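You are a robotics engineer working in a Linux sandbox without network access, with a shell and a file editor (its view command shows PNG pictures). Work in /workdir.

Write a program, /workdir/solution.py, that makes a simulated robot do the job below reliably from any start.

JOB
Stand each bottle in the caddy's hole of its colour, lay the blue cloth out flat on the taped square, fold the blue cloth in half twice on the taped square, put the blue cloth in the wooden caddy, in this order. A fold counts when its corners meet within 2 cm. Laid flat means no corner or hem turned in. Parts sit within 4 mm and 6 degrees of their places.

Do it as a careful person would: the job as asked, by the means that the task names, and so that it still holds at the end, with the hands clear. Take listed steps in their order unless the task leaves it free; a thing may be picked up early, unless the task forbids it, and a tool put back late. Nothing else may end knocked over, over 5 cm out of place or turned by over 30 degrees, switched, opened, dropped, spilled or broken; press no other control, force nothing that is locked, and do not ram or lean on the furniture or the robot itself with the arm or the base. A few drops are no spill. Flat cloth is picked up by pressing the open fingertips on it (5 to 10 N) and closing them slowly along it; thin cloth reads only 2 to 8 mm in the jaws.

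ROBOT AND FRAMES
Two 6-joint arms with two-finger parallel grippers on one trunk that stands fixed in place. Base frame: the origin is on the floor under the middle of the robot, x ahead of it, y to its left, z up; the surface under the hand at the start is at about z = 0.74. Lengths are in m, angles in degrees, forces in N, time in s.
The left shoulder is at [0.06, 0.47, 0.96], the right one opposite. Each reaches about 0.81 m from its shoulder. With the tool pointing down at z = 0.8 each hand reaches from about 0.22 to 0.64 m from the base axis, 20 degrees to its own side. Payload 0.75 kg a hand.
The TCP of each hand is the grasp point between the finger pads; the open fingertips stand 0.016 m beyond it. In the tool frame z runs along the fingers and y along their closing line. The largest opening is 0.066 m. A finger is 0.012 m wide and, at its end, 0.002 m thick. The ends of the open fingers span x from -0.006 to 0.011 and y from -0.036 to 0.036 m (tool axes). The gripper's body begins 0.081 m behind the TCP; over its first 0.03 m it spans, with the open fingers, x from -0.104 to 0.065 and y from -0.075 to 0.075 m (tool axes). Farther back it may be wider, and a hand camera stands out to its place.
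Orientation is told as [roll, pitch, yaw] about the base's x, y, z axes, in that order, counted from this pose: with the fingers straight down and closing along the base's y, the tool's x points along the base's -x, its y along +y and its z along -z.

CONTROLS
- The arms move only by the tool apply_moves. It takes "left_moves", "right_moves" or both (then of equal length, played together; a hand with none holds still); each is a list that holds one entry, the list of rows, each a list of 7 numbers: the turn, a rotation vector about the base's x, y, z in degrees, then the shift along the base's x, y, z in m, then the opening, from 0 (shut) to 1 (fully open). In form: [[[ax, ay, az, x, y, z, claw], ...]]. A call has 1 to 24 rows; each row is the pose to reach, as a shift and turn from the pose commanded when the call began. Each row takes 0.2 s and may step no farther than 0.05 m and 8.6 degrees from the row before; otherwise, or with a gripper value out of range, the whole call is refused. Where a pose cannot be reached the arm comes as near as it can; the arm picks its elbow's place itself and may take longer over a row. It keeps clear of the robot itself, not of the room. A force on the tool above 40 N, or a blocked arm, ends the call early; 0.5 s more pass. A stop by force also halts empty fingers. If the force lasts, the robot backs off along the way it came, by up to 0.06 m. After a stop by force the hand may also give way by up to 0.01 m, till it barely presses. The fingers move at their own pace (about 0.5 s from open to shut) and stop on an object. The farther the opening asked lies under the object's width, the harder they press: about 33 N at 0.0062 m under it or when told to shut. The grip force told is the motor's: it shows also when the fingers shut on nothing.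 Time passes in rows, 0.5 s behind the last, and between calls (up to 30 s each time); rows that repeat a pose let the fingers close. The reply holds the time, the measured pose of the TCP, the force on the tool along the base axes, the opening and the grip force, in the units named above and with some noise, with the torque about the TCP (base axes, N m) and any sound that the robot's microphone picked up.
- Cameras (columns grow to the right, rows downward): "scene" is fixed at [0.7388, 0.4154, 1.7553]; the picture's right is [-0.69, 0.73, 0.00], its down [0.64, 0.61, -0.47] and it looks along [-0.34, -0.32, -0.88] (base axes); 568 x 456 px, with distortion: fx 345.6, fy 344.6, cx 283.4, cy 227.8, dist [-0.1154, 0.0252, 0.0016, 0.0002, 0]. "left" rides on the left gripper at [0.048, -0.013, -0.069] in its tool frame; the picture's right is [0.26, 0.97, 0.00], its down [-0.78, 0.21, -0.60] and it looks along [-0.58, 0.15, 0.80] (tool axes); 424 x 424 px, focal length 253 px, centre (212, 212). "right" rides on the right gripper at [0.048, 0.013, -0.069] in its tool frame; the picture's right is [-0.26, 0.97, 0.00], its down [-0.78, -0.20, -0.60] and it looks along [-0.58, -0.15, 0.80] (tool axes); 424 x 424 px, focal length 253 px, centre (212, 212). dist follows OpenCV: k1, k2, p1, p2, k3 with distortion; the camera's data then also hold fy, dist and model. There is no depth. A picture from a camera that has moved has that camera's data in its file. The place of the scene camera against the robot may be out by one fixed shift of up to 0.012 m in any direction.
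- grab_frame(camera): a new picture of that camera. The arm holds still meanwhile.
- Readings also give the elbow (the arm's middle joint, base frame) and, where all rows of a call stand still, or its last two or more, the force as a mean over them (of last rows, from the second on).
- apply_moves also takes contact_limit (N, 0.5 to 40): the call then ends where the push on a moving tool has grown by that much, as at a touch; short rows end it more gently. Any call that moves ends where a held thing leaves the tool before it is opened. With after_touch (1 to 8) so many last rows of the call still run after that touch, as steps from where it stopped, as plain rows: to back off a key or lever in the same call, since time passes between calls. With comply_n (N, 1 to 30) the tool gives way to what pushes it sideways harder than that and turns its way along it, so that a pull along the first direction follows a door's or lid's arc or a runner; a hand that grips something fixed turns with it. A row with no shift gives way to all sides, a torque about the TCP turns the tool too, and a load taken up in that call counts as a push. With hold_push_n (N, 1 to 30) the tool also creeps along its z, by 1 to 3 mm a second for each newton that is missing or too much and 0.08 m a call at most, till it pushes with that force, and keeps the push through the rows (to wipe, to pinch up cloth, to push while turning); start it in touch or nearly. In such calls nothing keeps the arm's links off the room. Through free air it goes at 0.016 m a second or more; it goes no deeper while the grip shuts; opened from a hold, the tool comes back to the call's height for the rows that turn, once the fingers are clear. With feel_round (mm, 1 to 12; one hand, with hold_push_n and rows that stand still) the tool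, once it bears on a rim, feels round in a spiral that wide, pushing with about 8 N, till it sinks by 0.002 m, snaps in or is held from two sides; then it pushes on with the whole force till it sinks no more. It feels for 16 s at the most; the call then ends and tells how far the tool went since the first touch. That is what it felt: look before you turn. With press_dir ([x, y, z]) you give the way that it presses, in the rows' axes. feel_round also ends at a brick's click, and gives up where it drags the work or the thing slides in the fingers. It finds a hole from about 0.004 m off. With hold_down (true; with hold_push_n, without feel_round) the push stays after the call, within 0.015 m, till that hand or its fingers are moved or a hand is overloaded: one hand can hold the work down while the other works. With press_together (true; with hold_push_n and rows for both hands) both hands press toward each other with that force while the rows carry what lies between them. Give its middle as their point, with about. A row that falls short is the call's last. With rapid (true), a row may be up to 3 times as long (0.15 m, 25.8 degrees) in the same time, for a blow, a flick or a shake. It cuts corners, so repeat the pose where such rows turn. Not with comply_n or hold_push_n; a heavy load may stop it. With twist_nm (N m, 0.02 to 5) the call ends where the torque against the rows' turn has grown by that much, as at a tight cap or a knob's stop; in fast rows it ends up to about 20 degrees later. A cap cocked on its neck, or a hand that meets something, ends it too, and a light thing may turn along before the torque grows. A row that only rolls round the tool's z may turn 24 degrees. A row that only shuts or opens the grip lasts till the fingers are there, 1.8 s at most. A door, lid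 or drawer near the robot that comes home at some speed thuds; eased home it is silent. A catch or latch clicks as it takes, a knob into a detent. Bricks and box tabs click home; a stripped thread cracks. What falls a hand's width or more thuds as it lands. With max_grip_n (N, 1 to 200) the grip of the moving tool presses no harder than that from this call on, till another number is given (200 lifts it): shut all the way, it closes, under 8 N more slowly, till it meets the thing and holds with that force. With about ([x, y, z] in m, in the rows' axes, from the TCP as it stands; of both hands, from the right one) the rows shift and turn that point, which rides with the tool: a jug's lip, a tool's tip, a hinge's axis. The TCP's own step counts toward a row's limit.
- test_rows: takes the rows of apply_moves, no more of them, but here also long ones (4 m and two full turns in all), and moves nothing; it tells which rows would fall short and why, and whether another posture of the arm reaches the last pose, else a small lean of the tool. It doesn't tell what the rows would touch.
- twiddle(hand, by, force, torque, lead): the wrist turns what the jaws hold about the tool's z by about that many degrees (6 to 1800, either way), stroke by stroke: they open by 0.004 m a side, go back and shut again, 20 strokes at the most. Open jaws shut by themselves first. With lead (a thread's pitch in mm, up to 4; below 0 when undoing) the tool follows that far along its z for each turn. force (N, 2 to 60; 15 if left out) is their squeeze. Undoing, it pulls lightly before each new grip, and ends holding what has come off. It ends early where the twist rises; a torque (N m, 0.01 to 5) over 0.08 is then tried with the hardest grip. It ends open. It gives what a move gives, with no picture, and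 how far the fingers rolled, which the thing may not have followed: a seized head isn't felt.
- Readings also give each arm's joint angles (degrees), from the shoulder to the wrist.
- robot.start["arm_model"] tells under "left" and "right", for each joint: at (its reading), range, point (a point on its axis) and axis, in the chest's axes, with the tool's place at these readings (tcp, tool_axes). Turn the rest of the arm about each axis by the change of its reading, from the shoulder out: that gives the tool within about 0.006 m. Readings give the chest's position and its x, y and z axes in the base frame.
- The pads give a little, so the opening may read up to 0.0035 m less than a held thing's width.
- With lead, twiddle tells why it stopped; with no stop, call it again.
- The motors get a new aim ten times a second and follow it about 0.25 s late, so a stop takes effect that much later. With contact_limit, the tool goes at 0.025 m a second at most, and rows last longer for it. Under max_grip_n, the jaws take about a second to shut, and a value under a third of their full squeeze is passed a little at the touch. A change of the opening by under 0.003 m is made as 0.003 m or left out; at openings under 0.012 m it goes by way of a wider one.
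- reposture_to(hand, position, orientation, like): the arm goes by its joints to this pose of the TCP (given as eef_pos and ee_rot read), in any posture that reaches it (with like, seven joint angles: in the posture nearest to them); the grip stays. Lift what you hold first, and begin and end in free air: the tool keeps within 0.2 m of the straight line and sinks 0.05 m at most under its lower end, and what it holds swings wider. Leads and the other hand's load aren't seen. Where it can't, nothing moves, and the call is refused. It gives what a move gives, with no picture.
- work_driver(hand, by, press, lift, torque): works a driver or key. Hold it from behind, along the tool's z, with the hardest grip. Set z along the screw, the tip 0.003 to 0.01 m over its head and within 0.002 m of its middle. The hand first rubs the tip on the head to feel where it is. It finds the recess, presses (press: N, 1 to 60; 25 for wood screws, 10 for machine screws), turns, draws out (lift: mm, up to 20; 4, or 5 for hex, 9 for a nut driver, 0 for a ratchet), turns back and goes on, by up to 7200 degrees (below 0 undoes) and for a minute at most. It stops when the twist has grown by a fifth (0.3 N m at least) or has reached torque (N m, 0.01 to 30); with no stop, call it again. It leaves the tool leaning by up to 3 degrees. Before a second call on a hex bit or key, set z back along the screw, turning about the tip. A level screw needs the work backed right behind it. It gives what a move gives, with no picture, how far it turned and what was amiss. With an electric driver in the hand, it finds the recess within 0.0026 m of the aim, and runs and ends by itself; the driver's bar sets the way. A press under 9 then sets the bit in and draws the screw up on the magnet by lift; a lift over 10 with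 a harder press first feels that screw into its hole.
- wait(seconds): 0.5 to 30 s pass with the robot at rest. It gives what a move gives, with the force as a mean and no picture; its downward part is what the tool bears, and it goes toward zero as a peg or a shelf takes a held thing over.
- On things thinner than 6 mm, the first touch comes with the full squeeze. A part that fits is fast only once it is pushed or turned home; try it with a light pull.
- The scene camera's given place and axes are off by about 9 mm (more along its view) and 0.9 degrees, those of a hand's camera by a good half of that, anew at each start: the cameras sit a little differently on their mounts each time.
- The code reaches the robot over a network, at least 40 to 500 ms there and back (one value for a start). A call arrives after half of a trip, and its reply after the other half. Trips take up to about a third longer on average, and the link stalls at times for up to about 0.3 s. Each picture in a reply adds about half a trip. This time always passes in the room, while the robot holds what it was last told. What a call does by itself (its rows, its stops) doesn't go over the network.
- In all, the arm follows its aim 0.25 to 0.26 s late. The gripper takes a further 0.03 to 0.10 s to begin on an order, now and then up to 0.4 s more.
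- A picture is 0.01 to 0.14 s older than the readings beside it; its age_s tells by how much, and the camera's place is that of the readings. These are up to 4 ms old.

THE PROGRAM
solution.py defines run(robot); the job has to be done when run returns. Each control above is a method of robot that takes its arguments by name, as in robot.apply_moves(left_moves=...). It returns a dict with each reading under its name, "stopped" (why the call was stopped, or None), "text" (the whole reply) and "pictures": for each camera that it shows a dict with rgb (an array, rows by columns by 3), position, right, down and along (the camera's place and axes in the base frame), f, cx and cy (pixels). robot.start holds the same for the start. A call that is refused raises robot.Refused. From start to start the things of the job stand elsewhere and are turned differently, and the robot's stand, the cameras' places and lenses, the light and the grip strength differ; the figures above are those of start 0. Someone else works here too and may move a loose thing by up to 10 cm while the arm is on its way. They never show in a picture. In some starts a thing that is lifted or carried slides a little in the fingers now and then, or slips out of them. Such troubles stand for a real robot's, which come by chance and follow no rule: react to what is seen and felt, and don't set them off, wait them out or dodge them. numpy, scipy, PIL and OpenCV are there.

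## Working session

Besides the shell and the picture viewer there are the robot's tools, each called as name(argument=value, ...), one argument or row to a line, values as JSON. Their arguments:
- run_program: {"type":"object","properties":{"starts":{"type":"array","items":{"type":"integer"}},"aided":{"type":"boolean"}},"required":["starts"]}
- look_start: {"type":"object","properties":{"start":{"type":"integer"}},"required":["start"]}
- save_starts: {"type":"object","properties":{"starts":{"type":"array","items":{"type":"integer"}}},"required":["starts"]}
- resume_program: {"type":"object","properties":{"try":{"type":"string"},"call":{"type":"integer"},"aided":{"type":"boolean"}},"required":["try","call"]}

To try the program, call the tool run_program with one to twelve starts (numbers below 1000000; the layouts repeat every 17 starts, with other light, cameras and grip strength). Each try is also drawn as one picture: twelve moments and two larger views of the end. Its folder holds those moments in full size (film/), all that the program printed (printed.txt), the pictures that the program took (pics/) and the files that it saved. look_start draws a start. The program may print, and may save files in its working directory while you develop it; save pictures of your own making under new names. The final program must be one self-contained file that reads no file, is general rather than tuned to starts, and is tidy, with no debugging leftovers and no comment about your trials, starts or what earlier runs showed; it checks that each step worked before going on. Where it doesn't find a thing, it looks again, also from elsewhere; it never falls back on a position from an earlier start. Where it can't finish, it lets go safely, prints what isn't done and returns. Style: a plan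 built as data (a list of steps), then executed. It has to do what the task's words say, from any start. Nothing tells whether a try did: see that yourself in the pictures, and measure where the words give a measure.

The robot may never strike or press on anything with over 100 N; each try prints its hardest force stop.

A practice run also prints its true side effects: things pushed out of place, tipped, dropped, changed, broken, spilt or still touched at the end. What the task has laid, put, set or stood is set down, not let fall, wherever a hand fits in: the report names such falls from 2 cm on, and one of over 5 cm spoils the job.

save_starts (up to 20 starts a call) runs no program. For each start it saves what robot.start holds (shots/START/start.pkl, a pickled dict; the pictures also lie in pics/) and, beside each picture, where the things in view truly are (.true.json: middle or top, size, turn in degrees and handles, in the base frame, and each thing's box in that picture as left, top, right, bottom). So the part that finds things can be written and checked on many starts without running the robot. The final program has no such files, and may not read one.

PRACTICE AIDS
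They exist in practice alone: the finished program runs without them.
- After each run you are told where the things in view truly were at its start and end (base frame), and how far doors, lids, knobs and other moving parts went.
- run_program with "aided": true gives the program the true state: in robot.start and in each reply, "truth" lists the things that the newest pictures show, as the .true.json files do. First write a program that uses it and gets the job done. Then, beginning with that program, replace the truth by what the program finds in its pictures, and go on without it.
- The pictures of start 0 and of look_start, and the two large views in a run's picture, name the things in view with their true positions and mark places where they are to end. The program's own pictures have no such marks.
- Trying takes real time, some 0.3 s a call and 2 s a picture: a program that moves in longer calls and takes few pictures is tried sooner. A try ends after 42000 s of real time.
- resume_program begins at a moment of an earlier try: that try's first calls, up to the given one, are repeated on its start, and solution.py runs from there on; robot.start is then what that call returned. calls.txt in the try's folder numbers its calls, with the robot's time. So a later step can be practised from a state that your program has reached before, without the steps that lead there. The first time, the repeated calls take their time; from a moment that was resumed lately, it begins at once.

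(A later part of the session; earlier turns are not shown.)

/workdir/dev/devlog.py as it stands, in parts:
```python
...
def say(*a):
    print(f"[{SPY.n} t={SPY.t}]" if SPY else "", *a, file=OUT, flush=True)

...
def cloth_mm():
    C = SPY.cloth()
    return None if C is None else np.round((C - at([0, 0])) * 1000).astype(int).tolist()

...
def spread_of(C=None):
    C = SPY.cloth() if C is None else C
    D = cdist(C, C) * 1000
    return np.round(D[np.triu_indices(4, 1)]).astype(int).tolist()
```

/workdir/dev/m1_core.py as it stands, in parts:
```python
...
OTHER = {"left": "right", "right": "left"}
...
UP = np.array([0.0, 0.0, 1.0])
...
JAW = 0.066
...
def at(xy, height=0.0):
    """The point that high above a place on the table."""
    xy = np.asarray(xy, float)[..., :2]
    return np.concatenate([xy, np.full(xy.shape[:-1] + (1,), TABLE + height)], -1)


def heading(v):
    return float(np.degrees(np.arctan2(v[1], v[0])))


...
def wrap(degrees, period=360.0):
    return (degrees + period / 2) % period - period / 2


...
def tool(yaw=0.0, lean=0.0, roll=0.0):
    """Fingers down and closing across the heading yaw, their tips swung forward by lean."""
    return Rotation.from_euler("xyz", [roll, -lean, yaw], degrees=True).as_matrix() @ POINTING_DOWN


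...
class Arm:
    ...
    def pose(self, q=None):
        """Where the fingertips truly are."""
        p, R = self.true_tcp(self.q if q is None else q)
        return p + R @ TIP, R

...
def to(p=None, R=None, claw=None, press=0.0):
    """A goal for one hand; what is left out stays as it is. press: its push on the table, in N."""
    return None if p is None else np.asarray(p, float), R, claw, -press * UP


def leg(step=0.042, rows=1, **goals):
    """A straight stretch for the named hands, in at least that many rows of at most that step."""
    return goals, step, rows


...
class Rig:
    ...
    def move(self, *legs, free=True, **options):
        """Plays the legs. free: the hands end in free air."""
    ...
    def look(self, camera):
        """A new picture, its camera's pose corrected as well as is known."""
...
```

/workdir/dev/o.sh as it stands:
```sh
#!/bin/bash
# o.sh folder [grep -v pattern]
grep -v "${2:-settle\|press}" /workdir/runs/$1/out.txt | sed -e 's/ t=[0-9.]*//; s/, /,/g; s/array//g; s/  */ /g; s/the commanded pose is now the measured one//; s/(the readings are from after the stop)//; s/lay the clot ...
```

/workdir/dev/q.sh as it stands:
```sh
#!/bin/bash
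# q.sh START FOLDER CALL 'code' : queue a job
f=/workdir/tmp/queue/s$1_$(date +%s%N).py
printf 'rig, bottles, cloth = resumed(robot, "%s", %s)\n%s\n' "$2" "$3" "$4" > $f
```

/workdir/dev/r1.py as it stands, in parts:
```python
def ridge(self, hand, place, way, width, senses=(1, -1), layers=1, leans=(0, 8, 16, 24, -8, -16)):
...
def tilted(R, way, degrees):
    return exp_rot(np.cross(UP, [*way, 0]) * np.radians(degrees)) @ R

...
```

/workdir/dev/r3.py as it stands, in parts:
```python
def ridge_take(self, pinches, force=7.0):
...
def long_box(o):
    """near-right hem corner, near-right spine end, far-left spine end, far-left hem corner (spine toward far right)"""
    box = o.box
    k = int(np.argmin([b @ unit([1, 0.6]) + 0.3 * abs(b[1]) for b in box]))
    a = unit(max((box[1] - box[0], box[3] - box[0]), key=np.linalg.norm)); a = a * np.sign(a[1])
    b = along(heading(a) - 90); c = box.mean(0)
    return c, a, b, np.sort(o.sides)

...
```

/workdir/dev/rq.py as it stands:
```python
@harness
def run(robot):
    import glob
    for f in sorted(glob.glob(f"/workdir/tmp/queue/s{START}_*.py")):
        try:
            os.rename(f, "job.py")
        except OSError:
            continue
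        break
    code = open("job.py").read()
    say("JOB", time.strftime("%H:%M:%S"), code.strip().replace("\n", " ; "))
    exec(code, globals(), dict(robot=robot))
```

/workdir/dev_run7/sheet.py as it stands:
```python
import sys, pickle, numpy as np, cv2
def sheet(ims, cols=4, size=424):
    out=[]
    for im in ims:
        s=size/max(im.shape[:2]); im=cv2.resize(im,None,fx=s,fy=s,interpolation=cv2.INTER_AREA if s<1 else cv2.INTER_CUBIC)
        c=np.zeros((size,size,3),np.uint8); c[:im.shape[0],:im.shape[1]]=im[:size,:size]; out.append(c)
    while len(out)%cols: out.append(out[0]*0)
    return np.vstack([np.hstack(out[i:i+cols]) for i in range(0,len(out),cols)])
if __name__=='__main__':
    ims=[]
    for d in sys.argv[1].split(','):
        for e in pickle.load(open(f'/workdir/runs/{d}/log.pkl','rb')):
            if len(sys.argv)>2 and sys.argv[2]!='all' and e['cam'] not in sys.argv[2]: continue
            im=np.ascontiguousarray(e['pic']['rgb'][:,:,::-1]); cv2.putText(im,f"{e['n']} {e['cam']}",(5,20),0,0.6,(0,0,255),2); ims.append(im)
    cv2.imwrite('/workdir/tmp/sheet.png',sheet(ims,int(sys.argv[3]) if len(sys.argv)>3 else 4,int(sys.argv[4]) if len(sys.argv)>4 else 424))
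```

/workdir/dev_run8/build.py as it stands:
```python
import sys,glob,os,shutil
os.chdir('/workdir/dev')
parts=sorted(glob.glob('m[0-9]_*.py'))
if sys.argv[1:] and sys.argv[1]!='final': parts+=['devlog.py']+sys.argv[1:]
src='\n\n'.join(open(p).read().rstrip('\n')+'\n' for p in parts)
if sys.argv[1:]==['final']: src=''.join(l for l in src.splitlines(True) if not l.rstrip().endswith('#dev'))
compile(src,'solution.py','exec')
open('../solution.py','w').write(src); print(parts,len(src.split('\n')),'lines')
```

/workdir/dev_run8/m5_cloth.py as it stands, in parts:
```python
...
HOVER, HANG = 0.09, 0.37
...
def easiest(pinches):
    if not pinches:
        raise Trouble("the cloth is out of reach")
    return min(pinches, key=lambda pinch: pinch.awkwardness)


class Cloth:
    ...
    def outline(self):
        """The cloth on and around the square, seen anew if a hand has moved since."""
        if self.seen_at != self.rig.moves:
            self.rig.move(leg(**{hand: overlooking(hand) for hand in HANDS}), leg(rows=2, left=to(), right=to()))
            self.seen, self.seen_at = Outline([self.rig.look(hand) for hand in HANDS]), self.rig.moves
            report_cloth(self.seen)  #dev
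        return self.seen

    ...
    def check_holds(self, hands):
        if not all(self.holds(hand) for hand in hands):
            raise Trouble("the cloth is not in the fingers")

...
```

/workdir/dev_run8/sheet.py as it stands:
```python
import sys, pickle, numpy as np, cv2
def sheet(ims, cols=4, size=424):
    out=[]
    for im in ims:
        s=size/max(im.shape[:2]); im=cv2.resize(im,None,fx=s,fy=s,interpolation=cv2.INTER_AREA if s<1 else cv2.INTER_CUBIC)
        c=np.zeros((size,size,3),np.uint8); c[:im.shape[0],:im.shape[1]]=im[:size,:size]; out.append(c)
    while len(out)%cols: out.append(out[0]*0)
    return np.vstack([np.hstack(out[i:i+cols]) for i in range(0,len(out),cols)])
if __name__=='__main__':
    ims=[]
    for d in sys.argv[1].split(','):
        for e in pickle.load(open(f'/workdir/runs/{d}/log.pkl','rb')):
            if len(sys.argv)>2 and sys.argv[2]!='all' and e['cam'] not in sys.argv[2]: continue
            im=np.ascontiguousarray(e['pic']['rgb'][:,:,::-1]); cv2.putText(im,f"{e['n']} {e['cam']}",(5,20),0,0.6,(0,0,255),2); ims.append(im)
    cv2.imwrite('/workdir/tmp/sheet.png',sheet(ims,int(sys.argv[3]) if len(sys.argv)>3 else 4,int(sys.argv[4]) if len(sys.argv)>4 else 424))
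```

View /workdir/tmp/sheet.png

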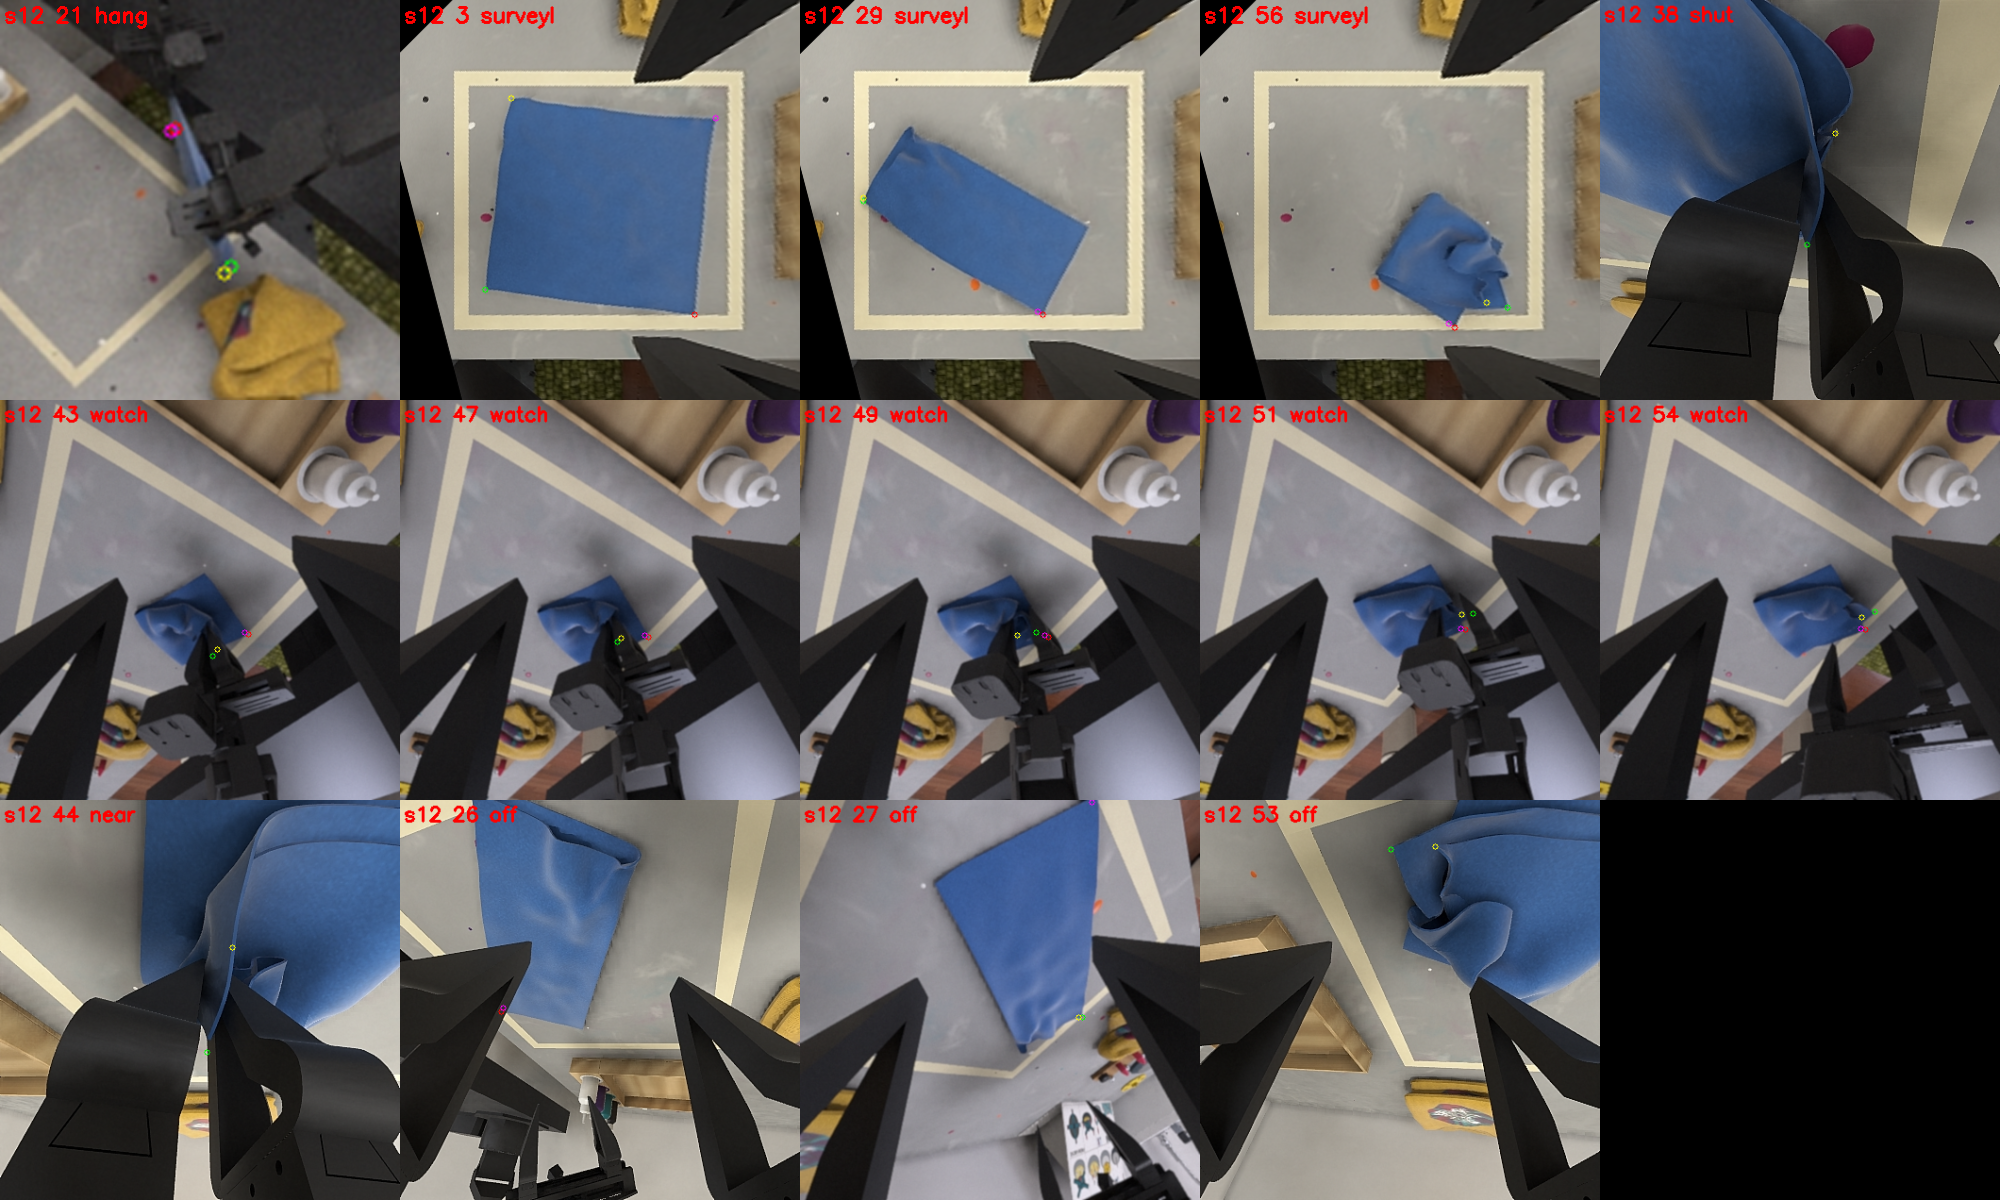

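```bash
cd /workdir/dev; cat > r4.py <<'EOF'
def hang_and_lay(self, p, L, way, end, tilt=25, run=0.19, floor=0.0, gap=0.016, lean=None, hold_at=None):
    rig, hand = self.rig, p.hand
    lean = p.lean if lean is None else lean
    yaw = p.yaw + wrap(heading(way) - heading(p.outward), 180)
    def st(place, h, share=0.0):
        return {hand: to(at(place, floor + h), tilted(tool(yaw, lean), way, tilt * share))}
    start = end - run * way
    rig.move(leg(0.02, **{hand: to(at(p.grip, 0.6 * L))}))
    rig.look(OTHER[hand], "watch"); say("   half", cloth_mm())
    rig.move(leg(0.02, **{hand: to(at(p.grip, L + 0.05))}), leg(0.025, **st(start, L + 0.04)), leg(rows=3, **st(start, L + 0.025)))
    rig.look("scene", "hang"); rig.look(OTHER[hand], "watch"); say("   hang", cloth_mm(), spread_of())
    self.check_holds([hand])
    rig.move(leg(0.02, **st(end - (run - 0.09) * way, L - 0.012)), leg(0.015, **st(end - 0.05 * way, 0.68 * L, 0.3)), leg(0.018, **st(end - 0.018 * way, 0.3 * L, 0.8)), leg(0.012, **st(end, 0.011, 1)), free=False)
    rig.look(OTHER[hand], "watch"); say("   set", cloth_mm(), spread_of())
    P, out = p.arm.aim[0] + 0.002 * UP, -p.arm.pose()[1][:, 2]
    rig.move(leg(rows=2, **{hand: to(P, claw=gap / JAW)}), leg(**{hand: to()}), leg(0.012, **{hand: to(P + 0.04 * out)}), leg(0.03, **{hand: to(P + 0.04 * out + 0.07 * UP, claw=1.0)}), free=False)
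    rig.look(hand, "off"); say("   off", cloth_mm(), spread_of())

def twostep(self, w1=0.056, d1=0.02, w2=0.046, d2=0.068, lift1=0.02, open1=0.022, spine=-1, hand="right"):
    rig = self.rig
    o = self.outline(); c, a, b, (w, l) = long_box(o)
    b = b * spine   # toward the spine
    line = lambda d: c + b * (w / 2 - d)
    p = easiest(ridge(self, hand, line(d1), a, w1, layers=2))
    say("TWOSTEP", p.yaw, p.lean, p.place)
    rig.move(leg(**{hand: to(at(p.place, HOVER), p.R, 1.0), OTHER[hand]: to(at([0.06, 0.2], 0.22), tool(-120), 1.0)}), leg(**{hand: to()}))
    rig.look(hand, "hover")
    ridge_take(self, [p])
    rig.look(OTHER[hand], "watch"); say("   first", cloth_mm())
    rig.move(leg(0.012, **{hand: to(at(p.grip, 0.008))}), leg(rows=2, **{hand: to(claw=open1 / JAW)}), leg(**{hand: to()}), leg(0.02, **{hand: to(at(p.grip, 0.06))}))
    rig.look(OTHER[hand], "watch"); say("   let go", cloth_mm())
    q = easiest(ridge(self, hand, line(d2), a, w2, [p.sense], layers=2))
    rig.move(leg(**{hand: to(at(q.place, 0.06), q.R, w2 / JAW)}))
    ridge_take(self, [q])
    rig.look(OTHER[hand], "watch"); say("   second", cloth_mm())
    hang_and_lay(self, q, l / 2 - 0.024, -a, c - 0.06 * a)
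EOF
./q.sh 12 008_start12 176 'twostep(cloth); cloth.outline(); say(spread_of())'
python3 build.py r1.py r2.py r3.py r4.py rq.py
```

```text
['m1_core.py', 'm2_see_bottles.py', 'm3_see_cloth.py', 'm4_bottles.py', 'm5_cloth.py', 'm6_plan.py', 'devlog.py', 'r1.py', 'r2.py', 'r3.py', 'r4.py', 'rq.py'] 2289 lines
```

resume_program(
  try="009_start12",
  call=216,
  aided=true,
)

```text
start 12: the program ran to its end; ended at 337 s after 40 calls; force stops 0; side effects: none; picture: runs/017_start12/film.png
truly, at the start (base frame, m): white squeeze bottle middle [0.323, -0.564, 0.794], turned -179.0 degrees; violet squeeze bottle middle [0.273, -0.246, 0.794], turned -94.0 degrees; teal squeeze bottle middle [0.274, -0.399, 0.794], turned -169.0 degrees; black squeeze bottle middle [0.286, -0.313, 0.794], turned 179.0 degrees; blue cloth middle [0.593, 0.301, 0.752], its own corners [[0.635, 0.321, 0.741], [0.625, 0.212, 0.741], [0.561, 0.204, 0.746], [0.503, 0.41, 0.741]], 47% lying open; taped square top [0.432, 0.0, 0.74], turned -90.0 degrees; wooden caddy top [0.475, -0.35, 0.745], turned -90.0 degrees; wooden caddy middle [0.447, -0.35, 0.756], turned -90.0 degrees; yellow t-shirt middle [0.367, 0.338, 0.762], its own corners (two of the hem, then the upper outer ends) [[0.344, 0.389, 0.743], [0.373, 0.334, 0.742], [0.305, 0.306, 0.741], [0.482, 0.382, 0.741]], the middle of its top edge [0.402, 0.293, 0.742], 22% lying open; folded yellow t-shirt middle [0.755, -0.113, 0.771], turned -89.0 degrees; folded yellow t-shirt middle [0.753, -0.11, 0.75], turned -91.0 degrees
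truly, at the end (base frame, m): white squeeze bottle middle [0.363, -0.266, 0.799], turned -106.0 degrees; violet squeeze bottle middle [0.363, -0.323, 0.799], turned -64.0 degrees; teal squeeze bottle middle [0.364, -0.379, 0.799], turned -140.0 degrees; black squeeze bottle middle [0.364, -0.434, 0.799], turned -178.0 degrees; blue cloth middle [0.414, -0.02, 0.746], its own corners [[0.455, 0.06, 0.742], [0.434, 0.067, 0.741], [0.445, 0.058, 0.742], [0.461, 0.045, 0.741]], 27% lying open; taped square top [0.432, 0.0, 0.74], turned -90.0 degrees; wooden caddy top [0.475, -0.35, 0.745], turned -90.0 degrees; yellow t-shirt middle [0.367, 0.338, 0.762], its own corners (two of the hem, then the upper outer ends) [[0.344, 0.389, 0.743], [0.373, 0.334, 0.742], [0.305, 0.306, 0.741], [0.482, 0.382, 0.741]], the middle of its top edge [0.402, 0.293, 0.742], 22% lying open; wooden caddy middle [0.447, -0.35, 0.756], turned -90.0 degrees
```

```bash
cd /workdir; dev/o.sh 017_start12 | cut -c1-200; python3 dev/dl.py 17 12 hang:zoom,surveyl:plan,up,watch:zoom,off 5 400
```

```text
[0] JOB 05:34:17 rig,bottles,cloth = resumed(robot,"008_start12",176) ; twostep(cloth); cloth.outline(); say(spread_of())
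[4] SURVEY open 0.52 [[57,-140,1],[58,135,1],[66,134,1],[56,-136,9]] area 0.49 [[129,277],-3,[8,6,11,13]]
[4] TWOSTEP -3.0683739170850686 8 [-0.0414 0.0037]
[13] STOPPED stopped in row 5 (right hand): the held thing left the tool; 
[14] shut right off [-0.1 -0.3] slid [0.8 0.2] F [2.7 7.8 9.7] 0.0034
[16] hold right op 3.4 corners at [160,151,152,155]
[17] first [[37,-136,1],[33,131,1],[40,128,1],[37,-131,9]]
[19] let go [[37,-136,1],[34,134,1],[41,130,1],[37,-132,9]]
[25] shut right off [3.6 1.9] slid [0.5 0.2] F [-2.5 -4.7 10.2] 0.0084
[27] hold right op 3.4 corners at [124,118,115,118]
[28] second [[18,-119,1],[7,119,1],[15,116,1],[19,-114,8]]
[30] half [[19,-87,1],[13,88,1],[24,86,1],[20,-83,9]]
[33] hang [[42,133,33],[39,158,34],[49,168,53],[36,108,40]] [25,41,27,24,50,63]
[35] set [[25,55,1],[4,63,1],[16,54,2],[31,41,1]] [22,9,15,15,35,20]
[37] off [[23,60,2],[2,67,1],[13,58,2],[29,45,1]] [22,10,16,14,35,21]
[40] SURVEY open 0.27 [[23,60,2],[2,67,1],[13,58,2],[29,45,1]] area 0.24 [[130,143],18,[9,5,14,19]]
[40] [22,10,16,14,35,21]
[40] real seconds 479
```

View /workdir/tmp/sheet.png

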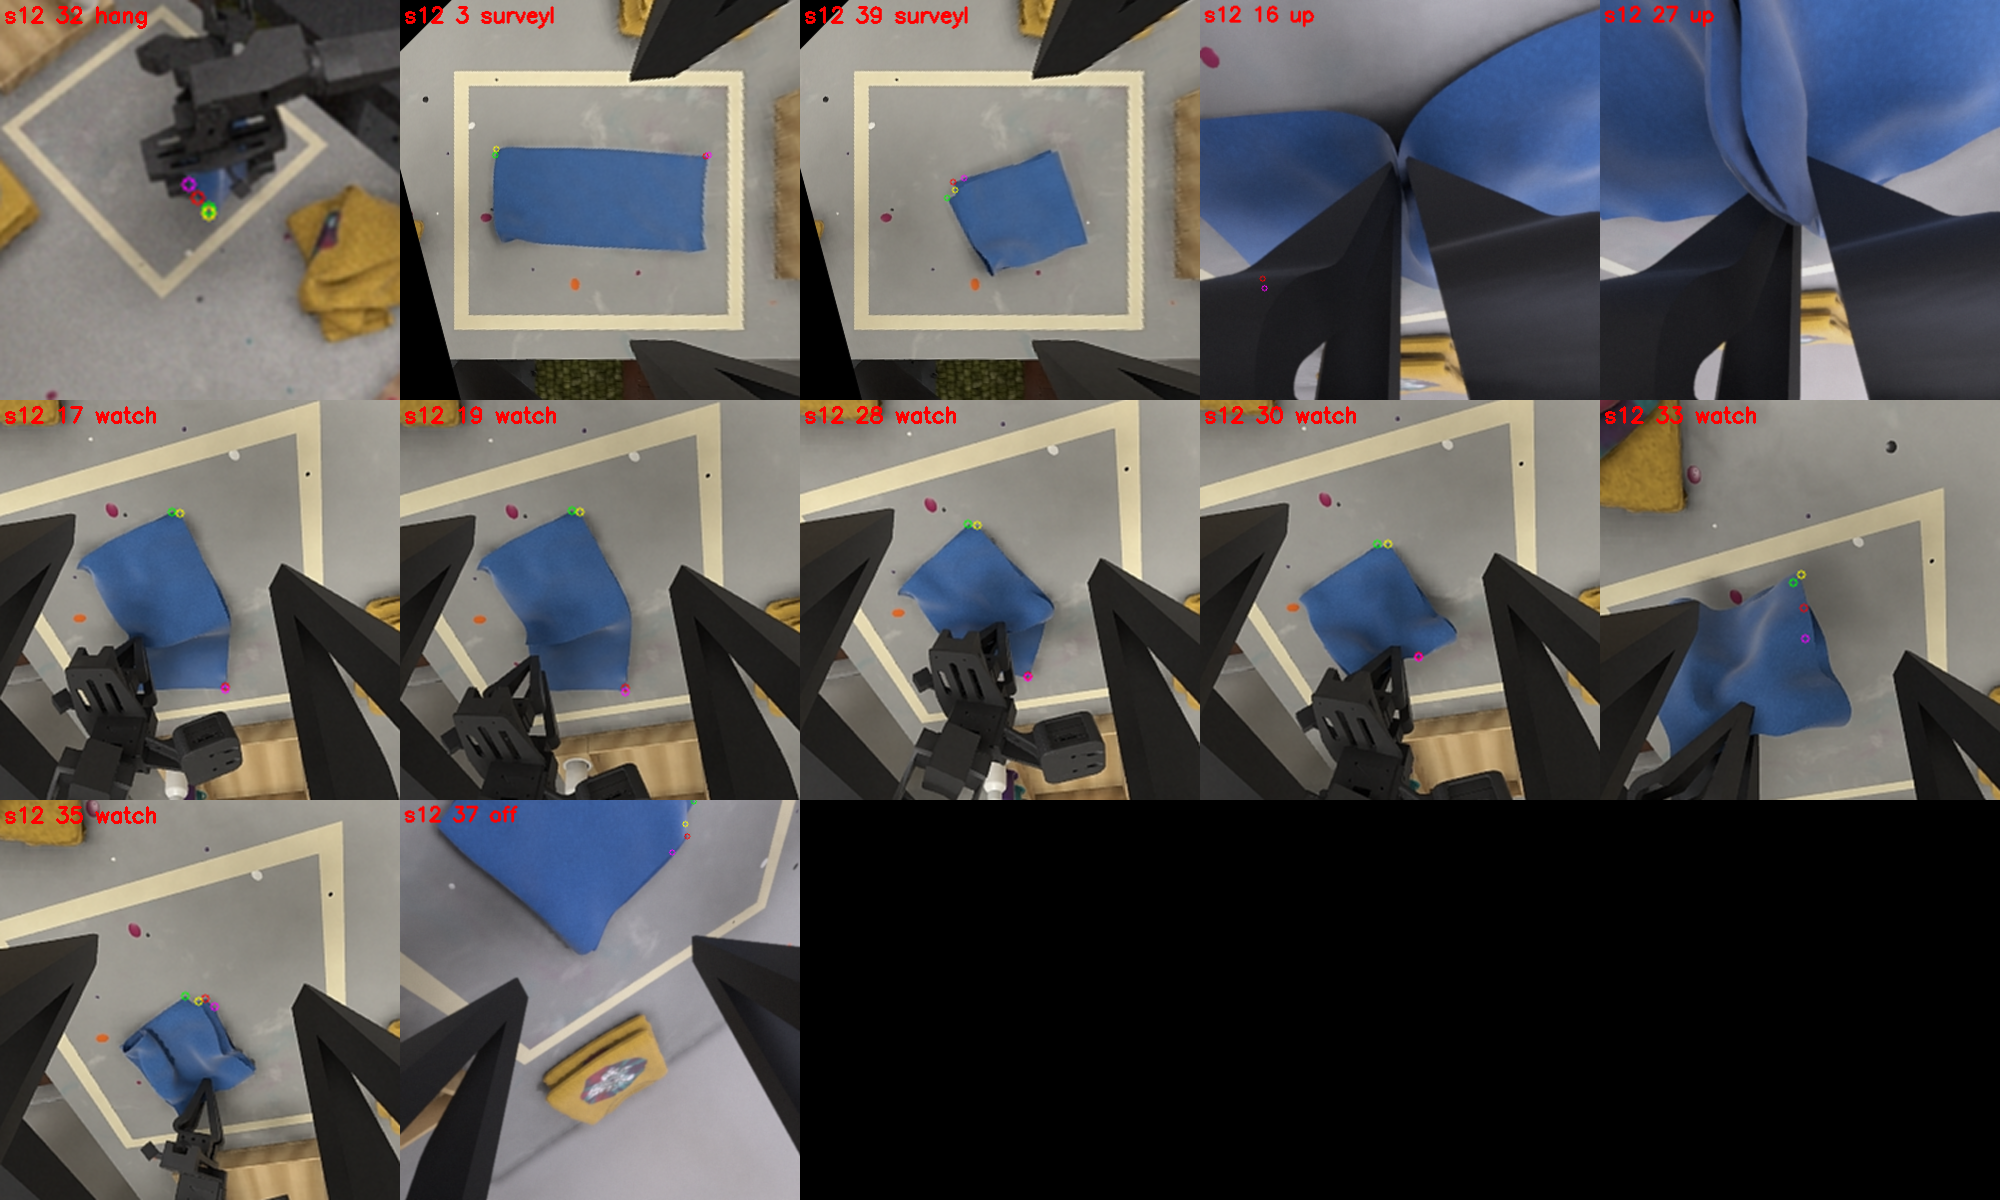

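```bash
cd /workdir; wc -l dev/*.py | tail -80
```

```text
     8 dev/build.py
    85 dev/cam.py
   123 dev/devlog.py
    57 dev/dl.py
    27 dev/e1.py
    22 dev/e2.py
    67 dev/e5.py
    30 dev/e6.py
    16 dev/e7.py
    10 dev/e8.py
    34 dev/kin.py
   102 dev/lib0.py
   711 dev/m1_core.py
   284 dev/m2_see_bottles.py
   123 dev/m3_see_cloth.py
   183 dev/m4_bottles.py
   464 dev/m5_cloth.py
    63 dev/m6_plan.py
    75 dev/mock.py
   111 dev/r1.py
     7 dev/r1a.py
    44 dev/r2.py
   112 dev/r3.py
    36 dev/r4.py
    12 dev/rq.py
    15 dev/sheet.py
    16 dev/t1.py
    18 dev/t10.py
    23 dev/t11.py
     4 dev/t12.py
    10 dev/t13.py
    22 dev/t14.py
    29 dev/t15.py
    15 dev/t16.py
    16 dev/t17.py
    13 dev/t18.py
    31 dev/t19.py
    23 dev/t2.py
     8 dev/t20.py
     8 dev/t21.py
    10 dev/t22.py
    11 dev/t23.py
    12 dev/t24.py
    22 dev/t25.py
     6 dev/t26.py
    15 dev/t27.py
    11 dev/t28.py
    45 dev/t29.py
    53 dev/t3.py
    19 dev/t30.py
    21 dev/t31.py
    15 dev/t32.py
    16 dev/t33.py
    11 dev/t34.py
     9 dev/t35.py
    16 dev/t36.py
    21 dev/t4.py
    10 dev/t40.py
    12 dev/t41.py
    18 dev/t5.py
    91 dev/t6.py
    41 dev/t7.py
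    31 dev/t8.py
    19 dev/t9.py
    66 dev/x0.py
  3658 total
```

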